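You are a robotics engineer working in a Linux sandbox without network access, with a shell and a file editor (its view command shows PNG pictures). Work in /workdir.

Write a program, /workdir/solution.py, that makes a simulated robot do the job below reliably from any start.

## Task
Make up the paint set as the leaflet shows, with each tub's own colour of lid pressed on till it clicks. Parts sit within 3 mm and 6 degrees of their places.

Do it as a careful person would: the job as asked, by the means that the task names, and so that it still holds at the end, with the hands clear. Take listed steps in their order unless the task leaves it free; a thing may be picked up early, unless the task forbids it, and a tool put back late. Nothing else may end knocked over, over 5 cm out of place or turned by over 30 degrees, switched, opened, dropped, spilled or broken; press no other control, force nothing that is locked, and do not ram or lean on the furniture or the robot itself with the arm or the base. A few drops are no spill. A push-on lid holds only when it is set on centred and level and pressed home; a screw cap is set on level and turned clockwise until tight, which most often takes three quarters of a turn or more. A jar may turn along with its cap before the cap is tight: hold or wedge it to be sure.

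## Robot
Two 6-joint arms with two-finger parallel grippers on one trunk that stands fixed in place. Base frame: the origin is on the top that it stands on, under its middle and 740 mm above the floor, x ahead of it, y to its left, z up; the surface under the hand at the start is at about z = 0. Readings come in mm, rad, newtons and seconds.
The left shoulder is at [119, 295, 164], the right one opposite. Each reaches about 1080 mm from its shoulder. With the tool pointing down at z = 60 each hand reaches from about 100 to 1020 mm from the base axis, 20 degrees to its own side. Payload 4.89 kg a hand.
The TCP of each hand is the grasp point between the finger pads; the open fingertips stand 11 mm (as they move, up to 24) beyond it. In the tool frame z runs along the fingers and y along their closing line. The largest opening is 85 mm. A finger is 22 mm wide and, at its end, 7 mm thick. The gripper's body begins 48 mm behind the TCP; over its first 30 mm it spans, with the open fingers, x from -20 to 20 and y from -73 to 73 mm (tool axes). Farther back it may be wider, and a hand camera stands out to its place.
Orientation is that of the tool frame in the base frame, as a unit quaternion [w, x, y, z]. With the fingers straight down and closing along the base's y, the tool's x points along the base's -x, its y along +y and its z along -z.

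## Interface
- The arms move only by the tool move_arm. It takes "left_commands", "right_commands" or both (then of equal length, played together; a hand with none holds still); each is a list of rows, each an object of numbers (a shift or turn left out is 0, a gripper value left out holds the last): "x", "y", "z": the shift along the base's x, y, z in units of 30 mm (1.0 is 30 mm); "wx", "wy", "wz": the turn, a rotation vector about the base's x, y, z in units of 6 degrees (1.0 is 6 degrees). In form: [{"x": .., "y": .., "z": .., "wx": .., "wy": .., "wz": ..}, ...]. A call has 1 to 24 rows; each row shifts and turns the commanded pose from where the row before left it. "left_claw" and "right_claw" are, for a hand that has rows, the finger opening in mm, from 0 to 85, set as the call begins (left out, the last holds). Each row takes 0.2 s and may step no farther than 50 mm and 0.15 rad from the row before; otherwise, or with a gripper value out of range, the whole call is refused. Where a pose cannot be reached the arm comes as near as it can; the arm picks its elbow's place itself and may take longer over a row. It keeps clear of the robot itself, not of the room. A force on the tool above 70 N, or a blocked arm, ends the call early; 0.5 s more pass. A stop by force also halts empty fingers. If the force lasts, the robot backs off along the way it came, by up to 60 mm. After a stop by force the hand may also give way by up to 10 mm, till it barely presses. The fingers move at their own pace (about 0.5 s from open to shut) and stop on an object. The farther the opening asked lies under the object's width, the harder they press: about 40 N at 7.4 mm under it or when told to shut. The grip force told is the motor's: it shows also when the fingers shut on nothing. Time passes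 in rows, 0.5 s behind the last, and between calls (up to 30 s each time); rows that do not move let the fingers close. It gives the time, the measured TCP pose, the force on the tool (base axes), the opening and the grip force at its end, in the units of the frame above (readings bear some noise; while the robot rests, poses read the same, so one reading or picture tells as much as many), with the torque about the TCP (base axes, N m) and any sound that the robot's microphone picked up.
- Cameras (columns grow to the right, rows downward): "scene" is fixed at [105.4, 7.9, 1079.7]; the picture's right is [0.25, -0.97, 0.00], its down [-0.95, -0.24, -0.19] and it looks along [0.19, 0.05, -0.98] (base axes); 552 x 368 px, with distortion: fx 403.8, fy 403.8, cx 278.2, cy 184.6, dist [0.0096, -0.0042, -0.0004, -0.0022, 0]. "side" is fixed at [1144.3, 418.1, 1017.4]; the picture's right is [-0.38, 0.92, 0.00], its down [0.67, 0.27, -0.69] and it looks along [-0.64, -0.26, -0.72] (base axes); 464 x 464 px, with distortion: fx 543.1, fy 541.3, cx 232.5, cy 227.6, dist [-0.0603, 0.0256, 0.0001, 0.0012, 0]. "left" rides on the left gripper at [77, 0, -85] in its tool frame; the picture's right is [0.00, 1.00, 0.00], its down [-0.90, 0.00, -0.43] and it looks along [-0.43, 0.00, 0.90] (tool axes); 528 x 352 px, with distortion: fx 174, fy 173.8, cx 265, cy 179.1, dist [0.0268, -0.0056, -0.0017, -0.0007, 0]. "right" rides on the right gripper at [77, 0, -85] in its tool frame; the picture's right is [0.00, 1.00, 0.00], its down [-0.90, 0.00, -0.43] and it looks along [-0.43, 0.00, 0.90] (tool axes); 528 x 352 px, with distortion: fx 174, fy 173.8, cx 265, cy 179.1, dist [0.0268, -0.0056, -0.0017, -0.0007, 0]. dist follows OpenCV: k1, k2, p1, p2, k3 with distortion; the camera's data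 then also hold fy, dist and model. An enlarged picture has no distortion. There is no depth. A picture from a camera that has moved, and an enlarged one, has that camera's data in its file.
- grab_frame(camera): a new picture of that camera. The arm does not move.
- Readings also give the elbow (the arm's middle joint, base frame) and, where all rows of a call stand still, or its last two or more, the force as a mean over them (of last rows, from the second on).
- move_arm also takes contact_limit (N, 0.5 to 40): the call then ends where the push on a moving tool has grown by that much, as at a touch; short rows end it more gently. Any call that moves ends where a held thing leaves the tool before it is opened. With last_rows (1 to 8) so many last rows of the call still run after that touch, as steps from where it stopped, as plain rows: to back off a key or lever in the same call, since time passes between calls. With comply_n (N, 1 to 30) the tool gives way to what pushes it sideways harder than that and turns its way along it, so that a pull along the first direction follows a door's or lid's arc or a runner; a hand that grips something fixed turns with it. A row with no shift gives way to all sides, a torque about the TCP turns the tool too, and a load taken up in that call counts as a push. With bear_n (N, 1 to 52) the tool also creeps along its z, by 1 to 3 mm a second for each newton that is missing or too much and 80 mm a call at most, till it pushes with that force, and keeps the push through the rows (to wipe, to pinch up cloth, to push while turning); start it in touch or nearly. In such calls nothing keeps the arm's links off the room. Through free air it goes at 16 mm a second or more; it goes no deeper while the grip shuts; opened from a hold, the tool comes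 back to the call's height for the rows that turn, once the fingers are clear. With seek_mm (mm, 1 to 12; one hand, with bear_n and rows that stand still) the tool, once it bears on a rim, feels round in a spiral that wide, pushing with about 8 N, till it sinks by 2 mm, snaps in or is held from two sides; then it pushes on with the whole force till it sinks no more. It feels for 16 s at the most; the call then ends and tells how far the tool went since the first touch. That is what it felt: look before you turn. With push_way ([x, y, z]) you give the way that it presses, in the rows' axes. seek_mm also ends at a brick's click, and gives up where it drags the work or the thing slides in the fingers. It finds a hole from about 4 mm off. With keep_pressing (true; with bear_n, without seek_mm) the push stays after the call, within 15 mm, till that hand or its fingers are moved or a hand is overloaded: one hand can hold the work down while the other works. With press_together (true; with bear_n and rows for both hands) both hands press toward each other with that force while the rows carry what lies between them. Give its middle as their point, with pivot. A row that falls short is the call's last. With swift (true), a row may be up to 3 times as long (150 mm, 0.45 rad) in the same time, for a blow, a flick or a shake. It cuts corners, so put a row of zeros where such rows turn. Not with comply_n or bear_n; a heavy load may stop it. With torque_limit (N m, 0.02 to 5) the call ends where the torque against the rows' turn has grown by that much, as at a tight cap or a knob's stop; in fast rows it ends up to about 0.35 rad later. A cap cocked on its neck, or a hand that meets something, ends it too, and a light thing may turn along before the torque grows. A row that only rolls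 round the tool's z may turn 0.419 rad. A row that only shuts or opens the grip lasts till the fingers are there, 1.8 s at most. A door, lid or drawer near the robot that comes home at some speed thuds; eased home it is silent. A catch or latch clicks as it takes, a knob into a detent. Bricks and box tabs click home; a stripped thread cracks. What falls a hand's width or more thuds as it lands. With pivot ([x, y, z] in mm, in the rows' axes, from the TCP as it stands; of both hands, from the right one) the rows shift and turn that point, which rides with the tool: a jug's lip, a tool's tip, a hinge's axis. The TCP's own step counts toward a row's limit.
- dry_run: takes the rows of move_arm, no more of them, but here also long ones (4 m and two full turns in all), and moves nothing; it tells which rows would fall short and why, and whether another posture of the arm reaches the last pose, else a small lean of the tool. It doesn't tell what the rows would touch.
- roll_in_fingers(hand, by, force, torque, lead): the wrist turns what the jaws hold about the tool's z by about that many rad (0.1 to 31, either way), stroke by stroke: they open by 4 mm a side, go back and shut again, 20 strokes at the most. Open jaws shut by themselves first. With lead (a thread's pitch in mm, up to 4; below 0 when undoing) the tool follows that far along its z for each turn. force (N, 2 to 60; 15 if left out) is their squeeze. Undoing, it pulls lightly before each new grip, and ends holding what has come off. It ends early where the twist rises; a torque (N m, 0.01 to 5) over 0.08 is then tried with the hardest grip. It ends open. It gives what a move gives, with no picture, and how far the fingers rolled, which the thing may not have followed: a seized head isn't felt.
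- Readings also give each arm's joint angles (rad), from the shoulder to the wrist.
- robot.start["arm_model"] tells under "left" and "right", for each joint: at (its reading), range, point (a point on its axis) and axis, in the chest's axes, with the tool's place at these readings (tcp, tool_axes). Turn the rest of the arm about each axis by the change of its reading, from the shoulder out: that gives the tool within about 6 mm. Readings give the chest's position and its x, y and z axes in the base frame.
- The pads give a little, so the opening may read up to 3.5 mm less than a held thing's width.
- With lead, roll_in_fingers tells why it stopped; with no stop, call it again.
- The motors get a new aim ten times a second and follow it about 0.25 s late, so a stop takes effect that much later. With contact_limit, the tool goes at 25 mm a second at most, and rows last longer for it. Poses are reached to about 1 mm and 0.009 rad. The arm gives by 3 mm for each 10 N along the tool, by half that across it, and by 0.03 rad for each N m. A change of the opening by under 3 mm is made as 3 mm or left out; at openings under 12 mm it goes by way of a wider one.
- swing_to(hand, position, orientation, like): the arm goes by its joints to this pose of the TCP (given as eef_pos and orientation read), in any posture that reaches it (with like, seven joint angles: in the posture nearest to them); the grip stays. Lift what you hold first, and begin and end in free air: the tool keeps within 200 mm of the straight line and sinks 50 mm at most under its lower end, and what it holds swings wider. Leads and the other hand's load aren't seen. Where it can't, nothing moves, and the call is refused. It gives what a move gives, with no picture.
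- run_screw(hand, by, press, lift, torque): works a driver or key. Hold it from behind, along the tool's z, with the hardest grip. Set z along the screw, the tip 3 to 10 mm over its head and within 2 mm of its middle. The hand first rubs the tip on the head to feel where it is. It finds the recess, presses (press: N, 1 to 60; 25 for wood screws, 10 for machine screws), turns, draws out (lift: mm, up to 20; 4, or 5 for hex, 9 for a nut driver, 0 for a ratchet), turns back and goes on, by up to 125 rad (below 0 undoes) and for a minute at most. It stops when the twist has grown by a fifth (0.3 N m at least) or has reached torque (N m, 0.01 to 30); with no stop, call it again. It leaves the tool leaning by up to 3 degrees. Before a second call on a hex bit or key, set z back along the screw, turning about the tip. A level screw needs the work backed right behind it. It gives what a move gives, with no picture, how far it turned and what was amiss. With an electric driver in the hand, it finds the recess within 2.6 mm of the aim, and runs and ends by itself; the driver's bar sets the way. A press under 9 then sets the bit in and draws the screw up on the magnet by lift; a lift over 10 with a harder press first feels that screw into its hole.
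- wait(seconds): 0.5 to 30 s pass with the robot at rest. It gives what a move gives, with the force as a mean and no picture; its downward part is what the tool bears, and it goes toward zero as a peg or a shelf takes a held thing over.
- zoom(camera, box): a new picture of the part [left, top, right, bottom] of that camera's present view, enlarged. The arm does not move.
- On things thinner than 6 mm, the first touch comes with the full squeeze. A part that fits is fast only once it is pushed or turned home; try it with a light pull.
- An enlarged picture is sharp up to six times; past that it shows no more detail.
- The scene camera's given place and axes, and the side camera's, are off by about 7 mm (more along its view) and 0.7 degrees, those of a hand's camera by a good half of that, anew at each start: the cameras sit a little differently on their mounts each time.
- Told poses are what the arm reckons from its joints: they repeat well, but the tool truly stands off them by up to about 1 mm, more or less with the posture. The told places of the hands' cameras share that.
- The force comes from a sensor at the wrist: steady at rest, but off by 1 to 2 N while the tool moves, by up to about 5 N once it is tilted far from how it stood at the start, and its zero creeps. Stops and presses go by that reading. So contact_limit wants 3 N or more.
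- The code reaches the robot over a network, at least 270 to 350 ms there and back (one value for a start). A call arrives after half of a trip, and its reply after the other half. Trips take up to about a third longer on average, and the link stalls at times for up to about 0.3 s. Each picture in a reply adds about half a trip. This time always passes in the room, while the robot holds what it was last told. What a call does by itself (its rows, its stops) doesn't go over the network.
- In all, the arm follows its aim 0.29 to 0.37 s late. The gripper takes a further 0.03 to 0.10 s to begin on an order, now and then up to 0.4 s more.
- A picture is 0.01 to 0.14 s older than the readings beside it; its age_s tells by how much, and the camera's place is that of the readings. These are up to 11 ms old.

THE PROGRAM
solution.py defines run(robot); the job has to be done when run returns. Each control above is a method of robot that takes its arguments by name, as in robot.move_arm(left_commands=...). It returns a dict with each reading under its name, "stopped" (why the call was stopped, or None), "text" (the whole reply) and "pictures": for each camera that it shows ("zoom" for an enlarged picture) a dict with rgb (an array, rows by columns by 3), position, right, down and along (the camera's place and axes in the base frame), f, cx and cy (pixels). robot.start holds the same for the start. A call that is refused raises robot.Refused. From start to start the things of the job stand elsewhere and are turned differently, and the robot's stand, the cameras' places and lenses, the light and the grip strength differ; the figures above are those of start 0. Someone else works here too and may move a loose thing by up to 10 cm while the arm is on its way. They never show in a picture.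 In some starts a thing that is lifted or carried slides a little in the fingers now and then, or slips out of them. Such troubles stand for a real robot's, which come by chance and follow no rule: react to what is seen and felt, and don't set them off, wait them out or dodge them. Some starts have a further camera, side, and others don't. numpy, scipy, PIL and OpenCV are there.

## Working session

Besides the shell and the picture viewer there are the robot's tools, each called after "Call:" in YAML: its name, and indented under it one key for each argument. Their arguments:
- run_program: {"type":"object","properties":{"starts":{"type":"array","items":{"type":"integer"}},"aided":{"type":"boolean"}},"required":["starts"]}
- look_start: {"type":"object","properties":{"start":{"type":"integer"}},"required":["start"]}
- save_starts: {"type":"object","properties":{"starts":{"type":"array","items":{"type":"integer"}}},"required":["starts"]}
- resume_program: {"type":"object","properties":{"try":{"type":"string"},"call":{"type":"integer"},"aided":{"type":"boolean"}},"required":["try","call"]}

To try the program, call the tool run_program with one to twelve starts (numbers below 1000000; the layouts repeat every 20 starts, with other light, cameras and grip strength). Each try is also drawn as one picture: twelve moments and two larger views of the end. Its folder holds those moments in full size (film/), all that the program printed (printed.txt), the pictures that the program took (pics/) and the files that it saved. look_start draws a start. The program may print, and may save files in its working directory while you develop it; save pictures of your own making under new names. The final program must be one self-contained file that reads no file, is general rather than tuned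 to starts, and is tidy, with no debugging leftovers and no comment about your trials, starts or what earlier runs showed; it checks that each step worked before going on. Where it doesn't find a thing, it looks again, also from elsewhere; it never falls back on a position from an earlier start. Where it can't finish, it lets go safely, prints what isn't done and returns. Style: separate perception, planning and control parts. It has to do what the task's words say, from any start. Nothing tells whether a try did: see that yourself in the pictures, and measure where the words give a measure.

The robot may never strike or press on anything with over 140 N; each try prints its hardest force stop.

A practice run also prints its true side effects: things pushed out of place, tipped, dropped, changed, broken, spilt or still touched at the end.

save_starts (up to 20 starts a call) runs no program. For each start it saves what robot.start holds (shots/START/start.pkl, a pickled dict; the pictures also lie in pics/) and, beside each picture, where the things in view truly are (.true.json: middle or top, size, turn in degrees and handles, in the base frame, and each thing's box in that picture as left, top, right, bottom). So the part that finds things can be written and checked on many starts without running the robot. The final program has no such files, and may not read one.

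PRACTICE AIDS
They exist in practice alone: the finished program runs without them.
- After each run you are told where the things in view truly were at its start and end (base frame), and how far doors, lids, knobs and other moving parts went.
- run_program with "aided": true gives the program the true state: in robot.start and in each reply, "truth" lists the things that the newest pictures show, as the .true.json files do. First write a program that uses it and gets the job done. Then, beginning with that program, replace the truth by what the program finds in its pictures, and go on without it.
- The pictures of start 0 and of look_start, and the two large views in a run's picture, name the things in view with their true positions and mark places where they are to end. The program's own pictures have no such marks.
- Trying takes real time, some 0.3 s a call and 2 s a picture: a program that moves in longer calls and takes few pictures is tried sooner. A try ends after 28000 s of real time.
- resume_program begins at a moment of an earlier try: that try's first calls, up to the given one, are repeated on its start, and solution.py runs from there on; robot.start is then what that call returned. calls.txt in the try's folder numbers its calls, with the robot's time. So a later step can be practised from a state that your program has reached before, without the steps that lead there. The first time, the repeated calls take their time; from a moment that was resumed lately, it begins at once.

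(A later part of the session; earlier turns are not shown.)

```bash
cd /workdir && cat src/a_model.py && cat src/e_job.py
```

```text
"""Make up the paint set: each tub into the ring of its colour, its lid clicked on, the brush into its socket.

Lengths are in mm, forces in N and angles in rad. Places are in the base frame unless said otherwise.
The parts of this file: geometry, models of the things and of the robot, perception, planning, control, the job.
"""
from contextlib import suppress
from dataclasses import dataclass
from functools import lru_cache
from itertools import chain, combinations, islice, product
from operator import itemgetter
from typing import NamedTuple

import cv2
import numpy as np
from scipy.optimize import least_squares
from scipy.spatial.transform import Rotation

# ======================================================================================================================
# Geometry
# ======================================================================================================================

X, Y, Z = np.eye(3)
DEG = np.pi / 180
by_score = itemgetter(0)


def norm(v):
    return np.linalg.norm(v, axis=-1)


def unit(v):
    return v / np.maximum(norm(v), 1e-12)[..., None]


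def wrap(angle):
    return (angle + np.pi) % (2 * np.pi) - np.pi


def heading(angle):
    """The level unit vector at this angle from the x axis."""
    return np.stack([np.cos(angle), np.sin(angle), np.zeros_like(angle)], axis=-1)


def bearing(v):
    return np.arctan2(v[1], v[0])


def angle_between(a, b):
    return np.arccos(np.clip(unit(a) @ unit(b), -1, 1))


def rotation(vector):
    return Rotation.from_rotvec(vector).as_matrix()


def rotation_vector(matrix):
    return Rotation.from_matrix(matrix).as_rotvec()


def swing(a, b):
    """The rotation vector of the shortest turn from direction a to direction b."""
    axis = np.cross(a, b)
    return (unit(axis) if norm(axis) > 1e-9 else Y) * angle_between(a, b)


class Pose:
    """A frame: its origin p and its axes, the columns of R."""

    def __init__(self, p, R=np.eye(3)):
        self.p, self.R = np.array(p, float), R

    def __matmul__(self, other):
        return Pose(self(other.p), self.R @ other.R)

    def __call__(self, points):
        return np.asarray(points) @ self.R.T + self.p

    def local(self, points):
        return (points - self.p) @ self.R

    def inverse(self):
        return Pose(-self.p @ self.R, self.R.T)

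    def shifted(self, shift):
        return Pose(self.p + shift, self.R)

    def nudged(self, step, pivot=np.zeros(3)):
        """This frame shifted by step[:3] and turned by step[3:] about pivot, all in its own axes."""
        turn = rotation(step[3:])
        return self @ Pose(step[:3] + pivot - turn @ pivot, turn)

    @property
    def axis(self):
        return self.R[:, 2]

    @property
    def lean(self):
        return angle_between(self.axis, Z)


class Box(NamedTuple):
    pose: Pose
    half: np.ndarray

    @staticmethod
    def spanning(x, y, z):
        span = np.array([x, y, z], float)
        return Box(Pose(span.mean(1)), abs(span[:, 1] - span[:, 0]) / 2)

    def within(self, frame):
        return Box(frame @ self.pose, self.half)

    def grown(self, margin):
        return Box(self.pose, self.half + margin)

    def surface(self, spacing):
        """Points that cover the faces."""
        grid = np.array(list(product(*(np.linspace(-1, 1, int(np.ceil(2 * h / spacing)) + 1) for h in self.half))))
        return self.pose(grid[abs(grid).max(1) == 1] * self.half)

    def distance(self, points):
        beyond = abs(self.pose.local(points)) - self.half
        return norm(np.maximum(beyond, 0)) + np.minimum(beyond.max(-1), 0)

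    def hit(self, origin, rays):
        """How far each ray runs before it enters."""
        start, way = self.pose.local(origin), rays @ self.pose.R + 1e-12
        a, b = (-self.half - start) / way, (self.half - start) / way
        enter, leave = np.minimum(a, b).max(1), np.maximum(a, b).min(1)
        return np.where((0 < enter) & (enter < leave), enter, np.inf)


class Balls(NamedTuple):
    centres: np.ndarray
    radii: np.ndarray

    @staticmethod
    def along(*rods):
        """Balls that fill rods, each given as (one end, other end, radius)."""
        rows = [np.linspace([*a, r], [*b, r], int(norm(np.subtract(b, a)) / (0.8 * r)) + 2) for a, b, r in rods]
        rows = np.concatenate(rows)
        return Balls(rows[:, :3], rows[:, 3])

    @staticmethod
    def joined(groups):
        return Balls(*map(np.concatenate, zip(*groups)))

    def grown(self, margin):
        return Balls(self.centres, self.radii + margin)

    def clearance(self, solids, floor=-np.inf):
        """The least gap to the solids; minus infinity where a ball reaches under the floor."""
        least = np.inf if (self.centres[:, 2] - np.maximum(self.radii, 0)).min() > floor else -np.inf
        for solid in solids:
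            if least > -2:
                least = min(least, (solid.distance(self.centres) - self.radii).min())
        return least

    def distance(self, points):
        squares = (points ** 2).sum(1)[:, None] - 2 * points @ self.centres.T + (self.centres ** 2).sum(1)
        return (np.sqrt(np.maximum(squares, 0)) - self.radii).min(1)

    def hit(self, origin, rays):
        to = self.centres - origin
        along = rays @ to.T
        inside = self.radii ** 2 - (to ** 2).sum(1) + along ** 2
        enter = along - np.sqrt(np.maximum(inside, 0))
        return np.where((inside > 0) & (enter > 0), enter, np.inf).min(1)


# ======================================================================================================================
# Models of the things
# ======================================================================================================================

RED, ORANGE, YELLOW, GREEN, BLUE, PURPLE, WOOD = range(7)
GREY, HIDDEN = -1, -2
NAMES = ('red', 'orange', 'yellow', 'green', 'blue', 'purple')
LEAFLET_ORDER = (YELLOW, ORANGE, RED, PURPLE, BLUE, GREEN)


class Shape:
    """A solid of revolution about z.

    Each row of its profile is (radius, height, whether the stretch from there to the next row is coloured).
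    Each row of its hull is a cylinder (radius, from, to). It is gripped at the height grip, where it is width wide.
    """

    def __init__(self, profile, hull, grip=0.0, width=0.0):
        self.r, self.z, coloured = np.array(profile, float).T
        self.coloured = coloured[:-1] > 0
        self.hull, self.grip, self.width = hull, grip * Z, width
        self.height = self.z.max()
        self.middle = self.height / 2 * Z
        self.size = np.hypot(self.r, self.z - self.middle[2]).max()
        circle = heading(np.arange(16) * np.pi / 8)
        self.surface = np.concatenate([r * circle + z * Z for r, low, high in hull
                                       for z in np.linspace(low, high, int((high - low) / 14) + 2)])

    def lowest(self, pose):
        return pose(self.surface)[:, 2].min()

    def hit(self, origin, rays):
        """How far each ray runs before it meets the surface, and whether that is coloured there."""
        dr, dz = np.diff(self.r), np.diff(self.z)
        length = np.hypot(dr, dz)
        dr, dz = dr / length, dz / length
        # Along a stretch of the profile, dz * radius = offset + slope * run.
        offset, slope = dz * self.r[:-1] + dr * (origin[2] - self.z[:-1]), dr * rays[:, 2:]
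        sideways, inward = (rays[:, :2] ** 2).sum(1)[:, None], (rays[:, :2] @ origin[:2])[:, None]
        away = origin[:2] @ origin[:2]
        a, b = dz ** 2 * sideways - slope ** 2 + 1e-15, dz ** 2 * inward - offset * slope
        root = np.sqrt(np.maximum(b ** 2 - a * (dz ** 2 * away - offset ** 2), 0))
        run = np.stack([-b - root, -b + root]) / a
        r = np.sqrt(np.maximum(away + 2 * inward * run + sideways * run ** 2, 0)) - self.r[:-1]
        z = origin[2] + rays[:, 2:] * run - self.z[:-1]
        on = (abs(r * dz - z * dr) < 1e-3) & (abs(r * dr + z * dz - length / 2) <= length / 2) & (run > 0)
        run = np.where(on, run, np.inf).min(0)
        return run.min(1), self.coloured[run.argmin(1)]

    def contours(self, eye):
        """Points and tangents of all that may show as an edge from eye: the profile's circles and the flanks."""
        circle = heading(np.arange(48) * np.pi / 24)
        points = [r * circle + z * Z for r, z in zip(self.r, self.z) if r > 0]
        tangents = [np.cross(Z, circle)] * len(points)
        for r0, r1, z0, z1 in zip(self.r, self.r[1:], self.z, self.z[1:]):
            grazing = (r0 + (r1 - r0) * (eye[2] - z0) / (z1 - z0)) / norm(eye[:2]) if abs(z1 - z0) > 5 else 1
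            if abs(grazing) < 1:
                for out in heading(bearing(eye) + np.array([-1, 1]) * np.arccos(grazing)):
                    line = np.linspace(r0 * out + z0 * Z, r1 * out + z1 * Z, int(abs(z1 - z0) / 2) + 2)
                    points.append(line[1:-1])
                    tangents.append(unit(np.diff(line, axis=0))[1:])
        return np.concatenate(points), np.concatenate(tangents)


TUB = Shape([(0, 0, 1), (14.5, 0, 1), (15.4, 1, 1), (15.4, 21, 0), (15.5, 23, 0), (13.35, 23, 0), (13.35, 30, 0),
             (12.15, 30, 0), (12.15, 29.7, 1), (0, 29.7, 0)], hull=[(15.5, 0, 30)], grip=17, width=31)
LID = Shape([(0, 10, 1), (13.7, 10, 1), (13.7, 0, 1), (17, 0, 1), (16.9, 11.3, 1), (16.3, 12, 1), (0, 12, 0)],
            hull=[(17, 0, 12)], grip=6, width=34)
BRUSH = Shape([(0, 0, 1), (4.8, 0, 1), (6.5, 2, 1), (6.5, 83, 1), (5.05, 104, 0), (4.6, 125, 0), (5.5, 133, 0),
               (1.5, 149, 0), (0, 149, 0)], hull=[(6.5, 0, 149)], grip=86, width=13)
BLOCK = Shape([(32, 0, 1), (32, 33.5, 1), (30.5, 35, 1), (8, 35, 1), (8, 8, 1), (0, 8, 0)], hull=[(32, 0, 35)])
RING = Shape([(20.35, 0, 1), (19.56, 9.9, 1), (17.3, 9.9, 1), (16.15, 9, 1), (16.15, 0, 0)], hull=[(20, 0, 10)])
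SOCKET = Shape([(14.2, 0, 0), (11, 30, 0), (8.55, 30, 0), (7, 28.4, 0), (7, 0, 0)], hull=[(14, 0, 12), (13, 12, 30)])


class Body(NamedTuple):
    shape: Shape
    colour: int
    pose: Pose

    def within(self, frame):
        return Body(self.shape, self.colour, frame @ self.pose)

    @property
    def middle(self):
        return self.pose(self.shape.middle)

    def distance(self, points):
        local = self.pose.local(points)
        nearest = np.inf
        for radius, low, high in self.shape.hull:
            out, up = norm(local[:, :2]) - radius, abs(local[:, 2] - (low + high) / 2) - (high - low) / 2
            gap = np.hypot(np.maximum(out, 0), np.maximum(up, 0)) + np.minimum(np.maximum(out, up), 0)
            nearest = np.minimum(nearest, gap)
        return nearest


# The holder, in its own frame: the origin is on the table between the middle rings, x points to the socket's end.
PLATE = Box.spanning((-93.5, 142.5), (-64, 64), (0, 8))
RING_SEATS = {colour: Pose([58 * (colour % 3 - 1), 30 if colour < GREEN else -30, 8]) for colour in LEAFLET_ORDER}
RINGS = [Body(RING, colour, seat) for colour, seat in RING_SEATS.items()]
BRUSH_SEAT = Pose([114, 30, 8])
CLOSED_LID = 23 * Z
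BLOCK_HOLE = Pose(8 * Z)

# The leaflet's stand, in its own frame: the origin is the middle of the sheet's lower edge, x points to its back.
SHEET = Pose([0, 0, 3], rotation(30 * DEG * Y))
SHEET_HALF_WIDTH, SHEET_HEIGHT = 210, 303
STAND = Box.spanning((0, 100), (-SHEET_HALF_WIDTH, SHEET_HALF_WIDTH), (0, SHEET_HEIGHT)).within(SHEET)


@dataclass(eq=False)
class Thing:
    """A loose thing, and what is known of it."""
    name: str
    shape: Shape
    colour: int
    seat: Pose = None           # where it belongs, in the holder's frame
    base: 'Thing' = None        # the thing that has to be in place under it
    pose: Pose = None           # where it lies loose, if that is known
    hint: np.ndarray = None     # else, where it was last
    upset: bool = False         # it may lie any way, and on anything
    sightings: int = 0          # how often it was found here from several sides, since it was last reached for
    placed: bool = False
    clicked: bool = False

    def at(self, pose):
        return Body(self.shape, self.colour, pose)


class World:
    """What is known of the table top."""

    def __init__(self):
        self.holder = self.stand = None
        self.strangers = []
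        tubs = [Thing(f'{NAMES[c]} tub', TUB, c, RING_SEATS[c]) for c in LEAFLET_ORDER]
        lids = [Thing(f'{NAMES[t.colour]} lid', LID, t.colour, t.seat.shifted(CLOSED_LID), t) for t in tubs]
        self.brush, self.block = Thing('brush', BRUSH, WOOD, BRUSH_SEAT), Thing('brush block', BLOCK, WOOD)
        self.brush_in_block = BLOCK_HOLE        # its pose in the block's frame, or None once it is out
        self.parts = tubs + lids + [self.brush]
        self.things = self.parts + [self.block]

    def fittings(self, without=None):
        """All that is on the holder, in its frame."""
        placed = [part.at(part.seat) for part in self.parts if part.placed and part is not without]
        return RINGS + [Body(SOCKET, GREY, BRUSH_SEAT)] + placed

    def loose(self, without=None):
        return [thing.at(thing.pose) for thing in self.things if thing.pose and thing is not without]

    def bodies(self, without=None):
        return [body.within(self.holder) for body in self.fittings(without) if self.holder] + self.loose(without)

    def obstacles(self, without=None):
        plate = [PLATE.within(self.holder)] if self.holder else []
        stand = [STAND.within(self.stand).grown(6)] if self.stand else []
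        return self.bodies(without) + plate + stand + self.strangers + POST

    def missing(self):
        """The things that should stand on the table, but have not been seen."""
        return [thing for thing in self.things
                if not (thing.pose or thing.placed or thing.upset or thing is self.brush)]

    def lose(self, thing, hint):
        """Note that the thing is somewhere near the hint, no one knows how."""
        thing.pose, thing.hint, thing.upset, thing.placed = None, hint, True, False
        if thing is self.brush:
            self.brush_in_block = None

    def move(self, thing, pose):
        thing.pose, thing.hint = pose, None
        if thing is self.block and self.brush_in_block:
            self.brush.pose = pose @ self.brush_in_block
        elif thing is self.brush and self.block.pose and norm(pose.p - self.block.pose(BLOCK_HOLE.p)) < 8:
            self.brush_in_block = self.block.pose.inverse() @ pose

    def holes(self, part):
        """The poses at which the part may have sunk into something."""
        block = [self.block.pose @ BLOCK_HOLE] if part is self.brush and self.block.pose else []
        return [self.holder @ part.seat] + block

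    def offset_to(self, other):
        """The shift that lays this world on another record of it; None if they have too little in common."""
        pairs = [(self.holder, other.holder)] + [(a.pose, b.pose) for a, b in zip(self.things, other.things)]
        shifts = [b.p - a.p for a, b in pairs if a and b]
        return np.median(shifts, axis=0) if len(shifts) >= 4 else None
< truncated lines 358-644 >
...2]] + holes:
                if all(norm(hint - other) > 15 for other in tried):
                    tried.append(hint)
                    if self.examine(part, hint):
                        return
        raise Stuck(f'the {part.name} was not found')

    def examine(self, part, hint):
        """Find out from several sides how the part lies near the hint."""
        height, slant, factor = (200, 36 * DEG, 2.2) if part.shape is BRUSH else (115, 28 * DEG, 3)
        views = [self.look(hint, factor)[0] for _ in self.lookouts(hint, height, slant, 3)]
        pose = views and locate_upset(views, self.world, part, hint)
        if pose:
            part.sightings = 2 if part.hint is not None and norm(pose.p - part.hint) < 5 else 1
            part.upset = pose.lean > 10 * DEG or pose.p[2] > 4
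            self.world.move(part, pose if part.upset else Pose(pose(part.shape.middle) * [1, 1, 0]))
        return bool(pose)

    def measure(self, part):
        """Refine the place of the part under the hand. Gives whether it was there."""
        world = self.world
        view, _ = self.look(part.at(part.pose).middle, 2.5)
        thing = world.block if part is world.brush and world.brush_in_block and world.block.pose else part
        others = [] if thing is world.block else world.bodies(without=part)
        was = thing.pose
        _, quality, guess = spot(view, thing.at(was), others, 20)
        if quality > 0.5:
            others = [part.at(guess @ world.brush_in_block)] if thing is world.block else others
            fit = fit_level([view], thing, guess, others)
            if fit.support > 0.6:
                world.move(thing, fit.pose)
                return True
        if part.sightings >= (1 if np.isnan(quality) else 2):
            return True
        self.glance()
        if norm(thing.pose.p - was.p) < 10:
            part.pose, part.hint, part.upset, thing.pose = None, was.p, thing is part, None
            raise Trouble(f'the {part.name} is not as it was seen')
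        return False

    def measure_hold(self, view, tool):
        """Refine how the part lies in the fingers."""
        hand, others = self.hand, self.world.bodies()
        best = None
        for slide, pitch in product((0, 7, -7), (0, 0.25, -0.25, 0.6, -0.6)):
            guess = tool @ hand.hold.shifted(slide * Z).nudged(np.array([0, 0, 0, 0, pitch, 0]), hand.part.shape.grip)
            fit = fit_thing([view], hand.part, guess, others, IN_FINGERS * (1 if best is None else 3), (6, 3, 1.5, 1.2))
            best = fit if best is None or fit.support > best.support + 0.05 else best
            if best.support > 0.8:
                break
        if best.support < 0.55:
            raise Trouble(f'the {hand.part.name} does not show as expected in the fingers')
        hand.hold = tool.inverse() @ best.pose

    def is_seated(self, part, views):
        """Whether the views show the part in its seat."""
        return bool(locate_in_hole(views, part, self.world.holder @ part.seat, self.world.bodies(without=part)))

    # ---- Handling ----------------------------------------------------------------------------------------------------

    def approach(self, part):
        """Bring a hand to where it is ready to take the part, which is measured from there. Gives the plan."""
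        measured, moves = False, 0
        for _ in range(30):
            tools = {arm: hand.aim for arm, hand in self.hands.items()}
            plan = self.planner.transfer(part, tools, self.hand and self.hand.arm)
            if plan is None or moves > 8:
                break
            hand = self.use(plan.arm)
            above = self.planner.overhead(plan)
            if measured and hand.is_at(plan.ready, 25, 20 * DEG):
                return plan
            with suppress(Blocked):
                if not hand.calibrated:
                    self.calibrate()
                elif norm((hand.aim.p - plan.ready.p)[:2]) > 30:
                    self.go(above, plan.opening, then=[plan.ready, plan.grasp])
                    self.glance()
                else:
                    self.go(plan.ready, plan.opening, height=min(hand.aim.p[2], above.p[2]), then=[plan.grasp])
                    measured = self.measure(part)
                moves += 1
        part.hint, part.pose = part.pose.p, None
        raise Stuck(f'no way was found to take the {part.name}')

    def take(self, part, plan):
        """Grip the part and lift it."""
        hand, part.sightings, part.clicked = self.hand, 0, False
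        if not hand.reaches([plan.ready, plan.grasp]):
            self.planner.refuse(plan.arm, plan.grasp)
            raise Trouble(f'the {part.name} is out of reach this way')
        hand.follow(straight(hand.aim, plan.ready, 10), plan.opening)
        hand.feel(plan.grasp.shifted(plan.deeper * plan.grasp.axis), TOUCH + 1)
        if plan.grasp.local(hand.aim.p)[2] < -2.5:
            self.planner.refuse(plan.arm, plan.grasp)
            hand.shift(-APPROACH * plan.grasp.axis)
            raise Trouble(f'the fingers met something on their way round the {part.name}')
        hand.set_claw(plan.width - SQUEEZE)
        if abs(hand.gap - plan.width) > 3.5:
            self.planner.refuse(plan.arm, plan.grasp)
            self.world.lose(part, part.at(part.pose).middle)
            self.let_go(plan.opening)
            raise Trouble(f'the fingers did not close on the {part.name}')
        hand.part, hand.hold = part, squared(part.shape, hand.measured.inverse() @ part.pose)
        self.world.lose(part, part.at(part.pose).middle)
        hand.shift(max(CARRY_HEIGHT - part.shape.lowest(hand.load.pose), 25) * Z, step=15)

    def let_go(self, opening):
        """Open the fingers and draw them back."""
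        hand = self.hand
        hand.part = None
        hand.set_claw(opening)
        hand.shift(-RETREAT * hand.aim.axis)

    def set_down(self, target):
        """Put the held part on a free place of the table."""
        hand, part = self.hand, self.hand.part
        if target == TO_TURN_UP:
            self.measure_hold(*self.look(hand.load.middle, 2.5))
        for _ in range(5):
            goal = self.planner.resting(hand.arm, part, hand.hold, hand.aim, target)
            if goal is None:
                break
            with suppress(Blocked):
                self.go(goal.shifted(CARRY_HEIGHT * Z), then=[goal])
                hand.feel(goal.shifted(-6 * Z), TOUCH)
                if hand.measured.p[2] < goal.p[2] + 8:
                    part.hint = hand.load.middle
                    self.planner.rests.append(part.hint)
                    return self.let_go(hand.gap + 20)
                self.planner.refuse(hand.arm, goal)
                hand.shift(CARRY_HEIGHT * Z)
                self.glance()
        raise Trouble(f'no place was found to set the {part.name} down')

    def hover(self, part):
        """Carry the part over its seat, and measure both from there. Gives the tool's pose that seats it."""
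        hand, world, measured, searched = self.hand, self.world, False, False
        for _ in range(10):
            goal = self.planner.seating(hand.arm, part, hand.hold, hand.aim)
            if goal is None or not seatable(part.shape, hand.hold, 7 * DEG):
                raise Trouble(f'the {part.name} cannot be seated as it is held')
            above = goal.shifted((CARRY_HEIGHT - part.seat.p[2]) * Z)
            if measured and hand.is_at(above, 16, 10 * DEG):
                hand.travel(straight(hand.aim, above, 10))
                return goal
            with suppress(Blocked):
                self.go(above, then=[goal])
                between = (hand.load.middle + world.holder(part.seat.p)) / 2
                view, tool = self.look(between, 1.7 if part.shape is BRUSH else 2.2)
                self.measure_hold(view, tool)
                holder = locate_holder([view], world, also=[part.at(tool @ hand.hold)])
                measured = searched or holder is not None
                if holder:
                    world.holder = holder.pose
                elif not searched:
                    searched = self.glance() or any(take_in(more, world) for more in self.wider_views(world.holder.p))
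                    if not searched:
                        raise Trouble('the holder was not found')
        raise Trouble(f'the {part.name} could not be brought over its seat')

    def insert(self, part):
        """Lower the held part into its seat: with a touch, then a push, then a search round the rim."""
        hand, clicks, lid = self.hand, self.link.clicks, part.shape is LID
        push, slack = (LID_PUSH, 3) if lid else (SEAT_PUSH, 3 if part.shape is TUB else 10)
        for _ in range(3):
            goal = self.hover(part)
            for step in (lambda: hand.feel(goal.shifted(-7 * Z), TOUCH),
                         lambda: hand.feel(Pose([*hand.aim.p[:2], goal.p[2] - 11], hand.aim.R), push, step=1.5),
                         lambda: hand.seek(push, 3)):
                step()
                hand.check_grip()
                left = hand.measured.p[2] - goal.p[2]
                if self.link.clicks > clicks if lid else left < slack:
                    return
                if left < -9 and abs(hand.reading('ft_force')[2]) < TOUCH:
                    self.world.lose(part.base, self.world.holder(part.seat.p))
                    raise Trouble(f'the {part.base.name} is not under its lid')
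            if left < slack:
                return
            hand.shift((CARRY_HEIGHT - part.seat.p[2] - left) * Z, step=15)
        raise Trouble(f'the {part.name} does not go into its seat')

    def press_lid(self, lid):
        """Press a lid that lies on its tub with the shut fingertips, and listen for its click."""
        gap, clicks = 10, self.link.clicks
        for arm in sorted(self.hands, key=lambda arm: self.hands[arm] is not self.hand):
            goal = self.planner.pressing(arm, lid, self.hands[arm].aim, gap)
            if goal:
                hand = self.use(arm)
                self.go(goal.shifted(30 * Z), gap, height=goal.p[2] + 40, then=[goal])
                hand.set_claw(gap)
                hand.feel(goal.shifted(-6 * Z), TOUCH, step=2)
                if hand.measured.p[2] < goal.p[2] + 5:
                    hand.feel(goal.shifted(-16 * Z), LID_TOP_PUSH, step=1.5)
                hand.shift(APPROACH * Z)
                hand.set_claw(WIDE_OPEN)
                lid.clicked = self.link.clicks > clicks
                return

    def seat(self, part):
        """Put the held part in its seat, let go, and see that it sits there."""
        world, clicks = self.world, self.link.clicks
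        self.insert(part)
        part.hint = world.holder(part.seat(part.shape.middle))
        self.let_go(part.shape.width + 13)
        view, _ = self.look(part.hint, 1.8 if part.shape is BRUSH else 2.4)
        part.clicked = part.shape is LID and self.link.clicks > clicks
        holder = locate_holder([view], world, also=[part.at(world.holder @ part.seat)])
        world.holder = holder.pose if holder else world.holder
        if not (self.is_seated(part, [view]) or part.clicked):
            raise Trouble(f'the {part.name} does not show in its seat')
        if not self.accept(part):
            raise Trouble(f'the {part.name} did not click')

    def accept(self, part):
        """Take a part that shows in its seat as placed; a lid has to have clicked, and is pressed if it has not."""
        if part.shape is LID and not part.clicked:
            self.press_lid(part)
        part.placed = part.shape is not LID or part.clicked
        if part.placed:
            part.pose = None
        return part.placed

    def recover(self, trouble):
        """After trouble: leave the hand empty and clear of things."""
        print(f'Trouble: {trouble}.')
        hand = self.hand
        if hand and hand.part and hand.gripping:
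            with suppress(Trouble):
                self.set_down(TO_THE_OPEN)
        if hand and hand.part:
            with suppress(Trouble):
                if hand.gripping:
                    hand.feel(hand.aim.shifted(-(hand.part.shape.lowest(hand.load.pose) + 6) * Z), TOUCH)
                hand.part.hint = hand.load.middle
                if hand.gripping:
                    self.let_go(hand.gap + 13)
            hand.part = None
        if hand and hand.aim.p[2] < CLEAR_HEIGHT:
            with suppress(Trouble):
                hand.shift((CLEAR_HEIGHT - hand.aim.p[2]) * Z)

    # ---- The steps ---------------------------------------------------------------------------------------------------

    def install(self, part):
        """Get one part into its seat, wherever and however it lies."""
        self.planner.forget()
        patience = ATTEMPTS
        while patience > 0 and not part.placed and (part.base is None or part.base.placed):
            patience -= 1
            try:
                if part.pose is None:
                    self.search(part)
                if not (is_near(part, part.pose, self.world.holder @ part.seat) and self.accept(part)):
                    plan = self.approach(part)
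                    self.take(part, plan)
                    if plan.target == TO_SEAT:
                        self.seat(part)
                    else:
                        self.set_down(plan.target)
            except Trouble as trouble:
                patience -= 4 * isinstance(trouble, Stuck)
                self.recover(trouble)

    def inspect(self):
        """Look at the set from two sides; a part that does not show in its seat is to be done again."""
        world = self.world
        middle = world.holder(25 * X + 30 * Z)
        views = [self.look(middle, 1.6)[0] for _ in self.lookouts(middle, 215, 25 * DEG, 2)]
        holder = views and locate_holder(views, world)
        if holder:
            world.holder = holder.pose
            covered = [part.base for part in world.parts if part.placed]
            for part in world.parts:
                if part.placed and part not in covered and not self.is_seated(part, views):
                    print(f'Trouble: the {part.name} no longer shows in its seat.')
                    world.lose(part, world.holder(part.seat(part.shape.middle)))

    def run(self):
        parts = self.world.parts
        for final in (False, False, True):
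            try:
                if not self.prepared:
                    self.prepare()
                for part in parts:
                    self.install(part)
                if not final:
                    self.inspect()
            except Trouble as trouble:
                self.recover(trouble)
            if all(part.placed for part in parts):
                break
        with suppress(Trouble):
            self.park()
        undone = [part.name for part in parts if not part.placed]
        print(f'Not done: {", ".join(undone)}.' if undone else 'The paint set is made up.')


def run(robot):
    Job(robot).run()
```

Call:
run_program:
  starts: [10,11,12,13,14,15,16,17,18,19]
  aided: false

```text
start 10: the program ran to its end; ended at 702 s after 378 calls; force stops 0; side effects: none; picture: runs/021_start10/film.png
truly, at the start (base frame, mm): paint holder middle [219.0, -95.0, 19.0], turned 178.0 degrees; red paint tub middle [297.0, 175.0, 15.0], turned 175.0 degrees; orange paint tub middle [487.0, 248.0, 15.0], turned 111.0 degrees; yellow paint tub middle [375.0, 286.0, 15.0], turned -63.0 degrees; green paint tub middle [334.0, 36.0, 15.0], turned -97.0 degrees; blue paint tub middle [395.0, 61.0, 15.0], turned -61.0 degrees; purple paint tub middle [201.0, 198.0, 15.0], turned -35.0 degrees; chubby brush middle [427.0, -128.0, 83.0], turned -82.0 degrees; red tub lid middle [260.0, -361.0, 6.0], turned -70.0 degrees; orange tub lid middle [453.0, -215.0, 6.0], turned -124.0 degrees; yellow tub lid middle [304.0, -273.0, 6.0], turned 119.0 degrees; green tub lid middle [368.0, -366.0, 6.0], turned 42.0 degrees; blue tub lid middle [496.0, -329.0, 6.0], turned -43.0 degrees; purple tub lid middle [555.0, -203.0, 6.0], turned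 -106.0 degrees; leaflet middle [622.0, 81.0, 133.0], turned -91.0 degrees; brush block middle [427.0, -128.0, 18.0], turned -82.0 degrees
truly, at the end (base frame, mm): paint holder middle [219.0, -95.0, 19.0], turned 177.0 degrees; red paint tub middle [299.0, -130.0, 23.0], turned 160.0 degrees; orange paint tub middle [242.0, -126.0, 23.0], turned 172.0 degrees; yellow paint tub middle [184.0, -124.0, 23.0], turned -139.0 degrees; green paint tub middle [302.0, -69.0, 23.0], turned -97.0 degrees; blue paint tub middle [245.0, -67.0, 23.0], turned -61.0 degrees; purple paint tub middle [187.0, -64.0, 23.0], turned -50.0 degrees; chubby brush middle [128.0, -122.0, 83.0], turned -60.0 degrees; red tub lid middle [299.0, -130.0, 37.0], turned -55.0 degrees; orange tub lid middle [242.0, -126.0, 37.0], turned -139.0 degrees; yellow tub lid middle [184.0, -124.0, 37.0], turned 119.0 degrees; green tub lid middle [302.0, -69.0, 37.0], turned 87.0 degrees; blue tub lid middle [245.0, -67.0, 37.0], turned 2.0 degrees; purple tub lid middle [187.0, -64.0, 37.0], turned -121.0 degrees
Trouble: the orange tub slipped out of the fingers.
The paint set is made up.

start 11: the program ran to its end; ended at 577 s after 318 calls; force stops 0; side effects: none; picture: runs/021_start11/film.png
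truly, at the start (base frame, mm): paint holder middle [272.0, 61.0, 19.0], turned -85.0 degrees; red paint tub middle [261.0, 281.0, 15.0], turned 132.0 degrees; orange paint tub middle [411.0, 148.0, 15.0], turned 172.0 degrees; yellow paint tub middle [161.0, 195.0, 15.0], turned 124.0 degrees; green paint tub middle [383.0, 231.0, 15.0], turned -29.0 degrees; blue paint tub middle [218.0, -132.0, 15.0], turned -133.0 degrees; purple paint tub middle [100.0, 89.0, 15.0], turned 73.0 degrees; chubby brush middle [401.0, -50.0, 83.0], turned -88.0 degrees; red tub lid middle [296.0, -307.0, 6.0], turned -39.0 degrees; orange tub lid middle [442.0, -128.0, 6.0], turned -8.0 degrees; yellow tub lid middle [397.0, 38.0, 6.0], turned 81.0 degrees; green tub lid middle [341.0, -155.0, 6.0], turned 19.0 degrees; blue tub lid middle [57.0, -76.0, 6.0], turned 167.0 degrees; purple tub lid middle [64.0, -196.0, 6.0], turned -148.0 degrees; leaflet middle [563.0, 143.0, 133.0], turned -87.0 degrees; brush block middle [401.0, -50.0, 18.0], turned -88.0 degrees
truly, at the end (base frame, mm): paint holder middle [272.0, 60.0, 19.0], turned -85.0 degrees; red paint tub middle [296.0, 144.0, 23.0], turned 117.0 degrees; orange paint tub middle [300.0, 87.0, 23.0], turned 172.0 degrees; yellow paint tub middle [306.0, 29.0, 23.0], turned 110.0 degrees; green paint tub middle [235.0, 139.0, 23.0], turned -29.0 degrees; blue paint tub middle [240.0, 82.0, 23.0], turned -86.0 degrees; purple paint tub middle [245.0, 24.0, 23.0], turned 59.0 degrees; chubby brush middle [309.0, -27.0, 83.0], turned -88.0 degrees; red tub lid middle [296.0, 144.0, 37.0], turned 6.0 degrees; orange tub lid middle [300.0, 87.0, 37.0], turned 52.0 degrees; yellow tub lid middle [306.0, 29.0, 37.0], turned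 81.0 degrees; green tub lid middle [235.0, 139.0, 37.0], turned 35.0 degrees; blue tub lid middle [240.0, 82.0, 37.0], turned -146.0 degrees; purple tub lid middle [245.0, 24.0, 37.0], turned -118.0 degrees
The paint set is made up.

start 12: the program ran to its end; ended at 503 s after 296 calls; force stops 0; side effects: none; picture: runs/021_start12/film.png
truly, at the start (base frame, mm): paint holder middle [263.0, 174.0, 19.0], turned 166.0 degrees; red paint tub middle [504.0, 242.0, 15.0], turned 96.0 degrees; orange paint tub middle [303.0, -83.0, 15.0], turned 21.0 degrees; yellow paint tub middle [454.0, 78.0, 15.0], turned -105.0 degrees; green paint tub middle [535.0, 31.0, 15.0], turned 62.0 degrees; blue paint tub middle [469.0, 150.0, 15.0], turned 101.0 degrees; purple paint tub middle [234.0, 389.0, 15.0], turned 161.0 degrees; chubby brush middle [448.0, -106.0, 83.0], turned -60.0 degrees; red tub lid middle [162.0, -116.0, 6.0], turned -180.0 degrees; orange tub lid middle [372.0, -215.0, 6.0], turned 37.0 degrees; yellow tub lid middle [470.0, 21.0, 6.0], turned 160.0 degrees; green tub lid middle [380.0, 14.0, 6.0], turned 93.0 degrees; blue tub lid middle [549.0, -258.0, 6.0], turned -102.0 degrees; purple tub lid middle [293.0, -170.0, 6.0], turned -62.0 degrees; brush block middle [448.0, -106.0, 18.0], turned -60.0 degrees; sealed thickener tub middle [720.0, 590.0, 40.0], turned -78.0 degrees
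truly, at the end (base frame, mm): paint holder middle [263.0, 173.0, 19.0], turned 166.0 degrees; red paint tub middle [335.0, 125.0, 23.0], turned 96.0 degrees; orange paint tub middle [279.0, 139.0, 23.0], turned 36.0 degrees; yellow paint tub middle [223.0, 153.0, 23.0], turned -75.0 degrees; green paint tub middle [349.0, 183.0, 23.0], turned 76.0 degrees; blue paint tub middle [294.0, 197.0, 23.0], turned 116.0 degrees; purple paint tub middle [237.0, 211.0, 23.0], turned 161.0 degrees; chubby brush middle [168.0, 166.0, 83.0], turned -14.0 degrees; red tub lid middle [335.0, 125.0, 37.0], turned -180.0 degrees; orange tub lid middle [279.0, 139.0, 37.0], turned 82.0 degrees; yellow tub lid middle [223.0, 153.0, 37.0], turned -171.0 degrees; green tub lid middle [349.0, 183.0, 37.0], turned 108.0 degrees; blue tub lid middle [294.0, 197.0, 37.0], turned -42.0 degrees; purple tub lid middle [237.0, 211.0, 37.0], turned -17.0 degrees
The paint set is made up.

start 13: the program ran to its end; ended at 688 s after 341 calls; force stops 0; side effects: none; picture: runs/021_start13/film.png
truly, at the start (base frame, mm): paint holder middle [209.0, -5.0, 19.0], turned -82.0 degrees; red paint tub middle [361.0, 10.0, 15.0], turned 1.0 degrees; orange paint tub middle [68.0, 293.0, 15.0], turned 68.0 degrees; yellow paint tub middle [42.0, 194.0, 15.0], turned 15.0 degrees; green paint tub middle [269.0, 176.0, 15.0], turned -25.0 degrees; blue paint tub middle [40.0, 94.0, 15.0], turned 33.0 degrees; purple paint tub middle [201.0, 166.0, 15.0], turned -15.0 degrees; chubby brush middle [339.0, -64.0, 83.0], turned -93.0 degrees; red tub lid middle [51.0, -76.0, 6.0], turned 103.0 degrees; orange tub lid middle [262.0, -195.0, 6.0], turned 149.0 degrees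; yellow tub lid middle [187.0, -223.0, 6.0], turned 159.0 degrees; green tub lid middle [325.0, -197.0, 6.0], turned 25.0 degrees; blue tub lid middle [196.0, -352.0, 6.0], turned -87.0 degrees; purple tub lid middle [436.0, -156.0, 6.0], turned -123.0 degrees; leaflet middle [510.0, 116.0, 133.0], turned -88.0 degrees; brush block middle [339.0, -64.0, 18.0], turned -93.0 degrees
truly, at the end (base frame, mm): paint holder middle [209.0, -5.0, 19.0], turned -82.0 degrees; red paint tub middle [228.0, 80.0, 23.0], turned 15.0 degrees; orange paint tub middle [236.0, 23.0, 23.0], turned 38.0 degrees; yellow paint tub middle [244.0, -34.0, 23.0], turned -15.0 degrees; green paint tub middle [169.0, 72.0, 23.0], turned -25.0 degrees; blue paint tub middle [176.0, 14.0, 23.0], turned 19.0 degrees; purple paint tub middle [184.0, -43.0, 23.0], turned -30.0 degrees; chubby brush middle [251.0, -90.0, 83.0], turned -109.0 degrees; red tub lid middle [228.0, 80.0, 37.0], turned 85.0 degrees; orange tub lid middle [236.0, 23.0, 37.0], turned 164.0 degrees; yellow tub lid middle [244.0, -34.0, 37.0], turned 174.0 degrees; green tub lid middle [169.0, 72.0, 37.0], turned 25.0 degrees; blue tub lid middle [176.0, 14.0, 37.0], turned -101.0 degrees; purple tub lid middle [184.0, -43.0, 37.0], turned -93.0 degrees
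The paint set is made up.

start 14: the program ran to its end; ended at 575 s after 319 calls; force stops 0; side effects: none; picture: runs/021_start14/film.png
truly, at the start (base frame, mm): paint holder middle [293.0, -15.0, 19.0], turned -89.0 degrees; red paint tub middle [367.0, 313.0, 15.0], turned 27.0 degrees; orange paint tub middle [433.0, 148.0, 15.0], turned 48.0 degrees; yellow paint tub middle [148.0, 133.0, 15.0], turned 127.0 degrees; green paint tub middle [295.0, 280.0, 15.0], turned -95.0 degrees; blue paint tub middle [320.0, 206.0, 15.0], turned 41.0 degrees; purple paint tub middle [115.0, 255.0, 15.0], turned -95.0 degrees; chubby brush middle [445.0, -93.0, 83.0], turned -85.0 degrees; red tub lid middle [339.0, -349.0, 6.0], turned 51.0 degrees; orange tub lid middle [441.0, -240.0, 6.0], turned -69.0 degrees; yellow tub lid middle [188.0, -99.0, 6.0], turned -176.0 degrees; green tub lid middle [321.0, -201.0, 6.0], turned 62.0 degrees; blue tub lid middle [460.0, 9.0, 6.0], turned -148.0 degrees; purple tub lid middle [194.0, -191.0, 6.0], turned -167.0 degrees; sealed thickener tub middle [670.0, 540.0, 40.0], turned -78.0 degrees; leaflet middle [632.0, 36.0, 133.0], turned -87.0 degrees
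truly, at the end (base frame, mm): paint holder middle [294.0, -15.0, 19.0], turned -90.0 degrees; red paint tub middle [324.0, 67.0, 23.0], turned 12.0 degrees; orange paint tub middle [324.0, 9.0, 23.0], turned 49.0 degrees; yellow paint tub middle [324.0, -49.0, 23.0], turned 98.0 degrees; green paint tub middle [264.0, 67.0, 23.0], turned -110.0 degrees; blue paint tub middle [264.0, 8.0, 23.0], turned 26.0 degrees; purple paint tub middle [264.0, -50.0, 23.0], turned -124.0 degrees; chubby brush middle [324.0, -105.0, 83.0], turned -101.0 degrees; red tub lid middle [324.0, 67.0, 37.0], turned 111.0 degrees; orange tub lid middle [324.0, 9.0, 37.0], turned -39.0 degrees; yellow tub lid middle [324.0, -49.0, 37.0], turned 169.0 degrees; green tub lid middle [264.0, 67.0, 37.0], turned 77.0 degrees; blue tub lid middle [264.0, 8.0, 37.0], turned -163.0 degrees; purple tub lid middle [264.0, -50.0, 37.0], turned -152.0 degrees
The paint set is made up.

start 15: the program ran to its end; ended at 556 s after 314 calls; force stops 0; side effects: none; picture: runs/021_start15/film.png
truly, at the start (base frame, mm): paint holder middle [226.0, -64.0, 19.0], turned -7.0 degrees; red paint tub middle [524.0, 69.0, 15.0], turned 101.0 degrees; orange paint tub middle [212.0, 89.0, 15.0], turned 178.0 degrees; yellow paint tub middle [486.0, -4.0, 15.0], turned 69.0 degrees; green paint tub middle [389.0, 75.0, 15.0], turned -165.0 degrees; blue paint tub middle [240.0, 166.0, 15.0], turned -43.0 degrees; purple paint tub middle [375.0, 296.0, 15.0], turned 168.0 degrees; chubby brush middle [519.0, -164.0, 83.0], turned -81.0 degrees; red tub lid middle [415.0, -49.0, 6.0], turned 66.0 degrees; orange tub lid middle [385.0, -182.0, 6.0], turned -165.0 degrees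; yellow tub lid middle [360.0, -349.0, 6.0], turned -54.0 degrees; green tub lid middle [430.0, -406.0, 6.0], turned -20.0 degrees; blue tub lid middle [413.0, -246.0, 6.0], turned -55.0 degrees; purple tub lid middle [512.0, -76.0, 6.0], turned -51.0 degrees; brush block middle [519.0, -164.0, 18.0], turned -81.0 degrees; leaflet middle [686.0, 25.0, 133.0], turned -88.0 degrees
truly, at the end (base frame, mm): paint holder middle [226.0, -64.0, 19.0], turned -8.0 degrees; red paint tub middle [149.0, -25.0, 23.0], turned 56.0 degrees; orange paint tub middle [206.0, -31.0, 23.0], turned 163.0 degrees; yellow paint tub middle [264.0, -39.0, 23.0], turned 39.0 degrees; green paint tub middle [140.0, -83.0, 23.0], turned 150.0 degrees; blue paint tub middle [199.0, -91.0, 23.0], turned -73.0 degrees; purple paint tub middle [256.0, -98.0, 23.0], turned 108.0 degrees; chubby brush middle [319.0, -47.0, 83.0], turned -51.0 degrees; red tub lid middle [149.0, -25.0, 37.0], turned 51.0 degrees; orange tub lid middle [206.0, -31.0, 37.0], turned -165.0 degrees; yellow tub lid middle [264.0, -39.0, 37.0], turned -39.0 degrees; green tub lid middle [140.0, -83.0, 37.0], turned 54.0 degrees; blue tub lid middle [199.0, -91.0, 37.0], turned -70.0 degrees; purple tub lid middle [256.0, -98.0, 37.0], turned -66.0 degrees
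The paint set is made up.

start 16: the program ran to its end; ended at 1294 s after 689 calls; force stops 0; side effects: ps tub yellow on the floor; picture: runs/021_start16/film.png
truly, at the start (base frame, mm): paint holder middle [360.0, 0.0, 19.0], turned -90.0 degrees; red paint tub middle [245.0, 26.0, 15.0], turned -147.0 degrees; orange paint tub middle [487.0, 255.0, 15.0], turned -152.0 degrees; yellow paint tub middle [221.0, 315.0, 15.0], turned 109.0 degrees; green paint tub middle [346.0, 206.0, 15.0], turned -110.0 degrees; blue paint tub middle [427.0, 169.0, 15.0], turned 28.0 degrees; purple paint tub middle [336.0, 310.0, 15.0], turned -89.0 degrees; chubby brush middle [400.0, -187.0, 83.0], turned -107.0 degrees; red tub lid middle [343.0, -330.0, 6.0], turned 150.0 degrees; orange tub lid middle [519.0, -172.0, 6.0], turned 163.0 degrees; yellow tub lid middle [598.0, -207.0, 6.0], turned 22.0 degrees; green tub lid middle [496.0, 69.0, 6.0], turned 36.0 degrees; blue tub lid middle [105.0, -178.0, 6.0], turned -137.0 degrees; purple tub lid middle [203.0, -48.0, 6.0], turned -135.0 degrees; sealed thickener tub middle [720.0, 540.0, 40.0], turned -78.0 degrees; leaflet middle [641.0, 133.0, 133.0], turned -91.0 degrees
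truly, at the end (base frame, mm): paint holder middle [360.0, 0.0, 19.0], turned -90.0 degrees; red paint tub middle [391.0, 81.0, 23.0], turned -147.0 degrees; orange paint tub middle [391.0, 24.0, 23.0], turned 177.0 degrees; yellow paint tub middle [-333.0, 735.0, -724.0], turned -176.0 degrees; green paint tub middle [331.0, 82.0, 23.0], turned -140.0 degrees; blue paint tub middle [331.0, 24.0, 23.0], turned 27.0 degrees; purple paint tub middle [331.0, -34.0, 23.0], turned -133.0 degrees; chubby brush middle [390.0, -90.0, 83.0], turned -107.0 degrees; red tub lid middle [391.0, 81.0, 37.0], turned -180.0 degrees; orange tub lid middle [391.0, 24.0, 37.0], turned 162.0 degrees; yellow tub lid middle [598.0, -207.0, 6.0], turned 22.0 degrees; green tub lid middle [331.0, 82.0, 37.0], turned 51.0 degrees; blue tub lid middle [331.0, 24.0, 37.0], turned -107.0 degrees; purple tub lid middle [331.0, -34.0, 37.0], turned -120.0 degrees
Trouble: the yellow tub slipped out of the fingers.
Trouble: the yellow tub slipped out of the fingers.
Trouble: the yellow tub was not found.
Trouble: the yellow tub was not found.
Trouble: the blue tub slipped out of the fingers.
Trouble: the blue tub is not as it was seen.
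Trouble: the yellow tub was not found.
Trouble: the yellow tub was not found.
Trouble: the yellow tub was not found.
Trouble: the yellow tub was not found.
Not done: yellow tub, yellow lid.

start 17: the program ran to its end; ended at 641 s after 339 calls; force stops 0; side effects: none; picture: runs/021_start17/film.png
truly, at the start (base frame, mm): paint holder middle [277.0, -13.0, 19.0], turned 66.0 degrees; red paint tub middle [460.0, -21.0, 15.0], turned 52.0 degrees; orange paint tub middle [190.0, 208.0, 15.0], turned 92.0 degrees; yellow paint tub middle [440.0, 232.0, 15.0], turned 33.0 degrees; green paint tub middle [351.0, 192.0, 15.0], turned -60.0 degrees; blue paint tub middle [244.0, 193.0, 15.0], turned -121.0 degrees; purple paint tub middle [466.0, 75.0, 15.0], turned 4.0 degrees; chubby brush middle [437.0, -180.0, 83.0], turned -90.0 degrees; red tub lid middle [405.0, -331.0, 6.0], turned 112.0 degrees; orange tub lid middle [270.0, -236.0, 6.0], turned 85.0 degrees; yellow tub lid middle [468.0, -269.0, 6.0], turned -146.0 degrees; green tub lid middle [365.0, -234.0, 6.0], turned -78.0 degrees; blue tub lid middle [103.0, -126.0, 6.0], turned 62.0 degrees; purple tub lid middle [313.0, -347.0, 6.0], turned 82.0 degrees; leaflet middle [610.0, 49.0, 133.0], turned -94.0 degrees; brush block middle [437.0, -180.0, 18.0], turned -90.0 degrees
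truly, at the end (base frame, mm): paint holder middle [277.0, -14.0, 19.0], turned 66.0 degrees; red paint tub middle [217.0, -78.0, 23.0], turned 66.0 degrees; orange paint tub middle [240.0, -24.0, 23.0], turned 96.0 degrees; yellow paint tub middle [263.0, 29.0, 23.0], turned -12.0 degrees; green paint tub middle [272.0, -101.0, 23.0], turned -76.0 degrees; blue paint tub middle [295.0, -48.0, 23.0], turned -136.0 degrees; purple paint tub middle [318.0, 5.0, 23.0], turned 4.0 degrees; chubby brush middle [285.0, 80.0, 83.0], turned -75.0 degrees; red tub lid middle [217.0, -78.0, 37.0], turned 112.0 degrees; orange tub lid middle [240.0, -24.0, 37.0], turned 85.0 degrees; yellow tub lid middle [263.0, 29.0, 37.0], turned -100.0 degrees; green tub lid middle [272.0, -101.0, 37.0], turned -64.0 degrees; blue tub lid middle [295.0, -48.0, 37.0], turned 92.0 degrees; purple tub lid middle [318.0, 5.0, 37.0], turned 97.0 degrees
Trouble: the fingers did not close on the orange tub.
The paint set is made up.

start 18: the program ran to its end; ended at 588 s after 316 calls; force stops 0; side effects: none; picture: runs/021_start18/film.png
truly, at the start (base frame, mm): paint holder middle [260.0, 100.0, 19.0], turned -90.0 degrees; red paint tub middle [324.0, 320.0, 15.0], turned 68.0 degrees; orange paint tub middle [284.0, 441.0, 15.0], turned 72.0 degrees; yellow paint tub middle [414.0, 202.0, 15.0], turned 72.0 degrees; green paint tub middle [204.0, 404.0, 15.0], turned -19.0 degrees; blue paint tub middle [444.0, 335.0, 15.0], turned 31.0 degrees; purple paint tub middle [157.0, 40.0, 15.0], turned -87.0 degrees; chubby brush middle [406.0, 22.0, 83.0], turned -72.0 degrees; red tub lid middle [175.0, -265.0, 6.0], turned -27.0 degrees; orange tub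 lid middle [200.0, -93.0, 6.0], turned -29.0 degrees; yellow tub lid middle [201.0, 267.0, 6.0], turned -48.0 degrees; green tub lid middle [381.0, 110.0, 6.0], turned 35.0 degrees; blue tub lid middle [59.0, -75.0, 6.0], turned 173.0 degrees; purple tub lid middle [362.0, -92.0, 6.0], turned 92.0 degrees; leaflet middle [589.0, 123.0, 133.0], turned -88.0 degrees; brush block middle [406.0, 22.0, 18.0], turned -72.0 degrees
truly, at the end (base frame, mm): paint holder middle [260.0, 101.0, 19.0], turned -90.0 degrees; red paint tub middle [290.0, 182.0, 23.0], turned 69.0 degrees; orange paint tub middle [290.0, 125.0, 23.0], turned 75.0 degrees; yellow paint tub middle [290.0, 67.0, 23.0], turned 57.0 degrees; green paint tub middle [230.0, 183.0, 23.0], turned -34.0 degrees; blue paint tub middle [230.0, 124.0, 23.0], turned 31.0 degrees; purple paint tub middle [230.0, 66.0, 23.0], turned -88.0 degrees; chubby brush middle [290.0, 10.0, 83.0], turned -87.0 degrees; red tub lid middle [290.0, 182.0, 37.0], turned 18.0 degrees; orange tub lid middle [290.0, 125.0, 37.0], turned -14.0 degrees; yellow tub lid middle [290.0, 67.0, 37.0], turned -63.0 degrees; green tub lid middle [230.0, 183.0, 37.0], turned 35.0 degrees; blue tub lid middle [230.0, 124.0, 37.0], turned -157.0 degrees; purple tub lid middle [230.0, 66.0, 37.0], turned 92.0 degrees
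The paint set is made up.

start 19: the program ran to its end; ended at 693 s after 369 calls; force stops 0; side effects: none; picture: runs/021_start19/film.png
truly, at the start (base frame, mm): paint holder middle [220.0, -8.0, 19.0], turned 168.0 degrees; red paint tub middle [476.0, 107.0, 15.0], turned -13.0 degrees; orange paint tub middle [417.0, 42.0, 15.0], turned 14.0 degrees; yellow paint tub middle [403.0, 255.0, 15.0], turned -10.0 degrees; green paint tub middle [506.0, 10.0, 15.0], turned 133.0 degrees; blue paint tub middle [472.0, 272.0, 15.0], turned -114.0 degrees; purple paint tub middle [172.0, 158.0, 15.0], turned 132.0 degrees; chubby brush middle [519.0, -97.0, 83.0], turned -116.0 degrees; red tub lid middle [417.0, -404.0, 6.0], turned -45.0 degrees; orange tub lid middle [297.0, -419.0, 6.0], turned -44.0 degrees; yellow tub lid middle [182.0, -280.0, 6.0], turned 50.0 degrees; green tub lid middle [378.0, -319.0, 6.0], turned -74.0 degrees; blue tub lid middle [624.0, -204.0, 6.0], turned -18.0 degrees; purple tub lid middle [441.0, -227.0, 6.0], turned 88.0 degrees; leaflet middle [686.0, 73.0, 133.0], turned -91.0 degrees; sealed thickener tub middle [720.0, 490.0, 40.0], turned -78.0 degrees
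truly, at the end (base frame, mm): paint holder middle [220.0, -8.0, 19.0], turned 168.0 degrees; red paint tub middle [295.0, -54.0, 23.0], turned -42.0 degrees; orange paint tub middle [238.0, -43.0, 23.0], turned -33.0 degrees; yellow paint tub middle [181.0, -31.0, 23.0], turned -70.0 degrees; green paint tub middle [307.0, 4.0, 23.0], turned 148.0 degrees; blue paint tub middle [251.0, 16.0, 23.0], turned -113.0 degrees; purple paint tub middle [194.0, 27.0, 23.0], turned 132.0 degrees; chubby brush middle [126.0, -19.0, 83.0], turned -72.0 degrees; red tub lid middle [295.0, -54.0, 37.0], turned 14.0 degrees; orange tub lid middle [238.0, -43.0, 37.0], turned -29.0 degrees; yellow tub lid middle [181.0, -31.0, 37.0], turned 65.0 degrees; green tub lid middle [307.0, 4.0, 37.0], turned -29.0 degrees; blue tub lid middle [251.0, 16.0, 37.0], turned -3.0 degrees; purple tub lid middle [194.0, 27.0, 37.0], turned 148.0 degrees
Trouble: the orange tub slipped out of the fingers.
Trouble: the orange tub is not as it was seen.
The paint set is made up.
```

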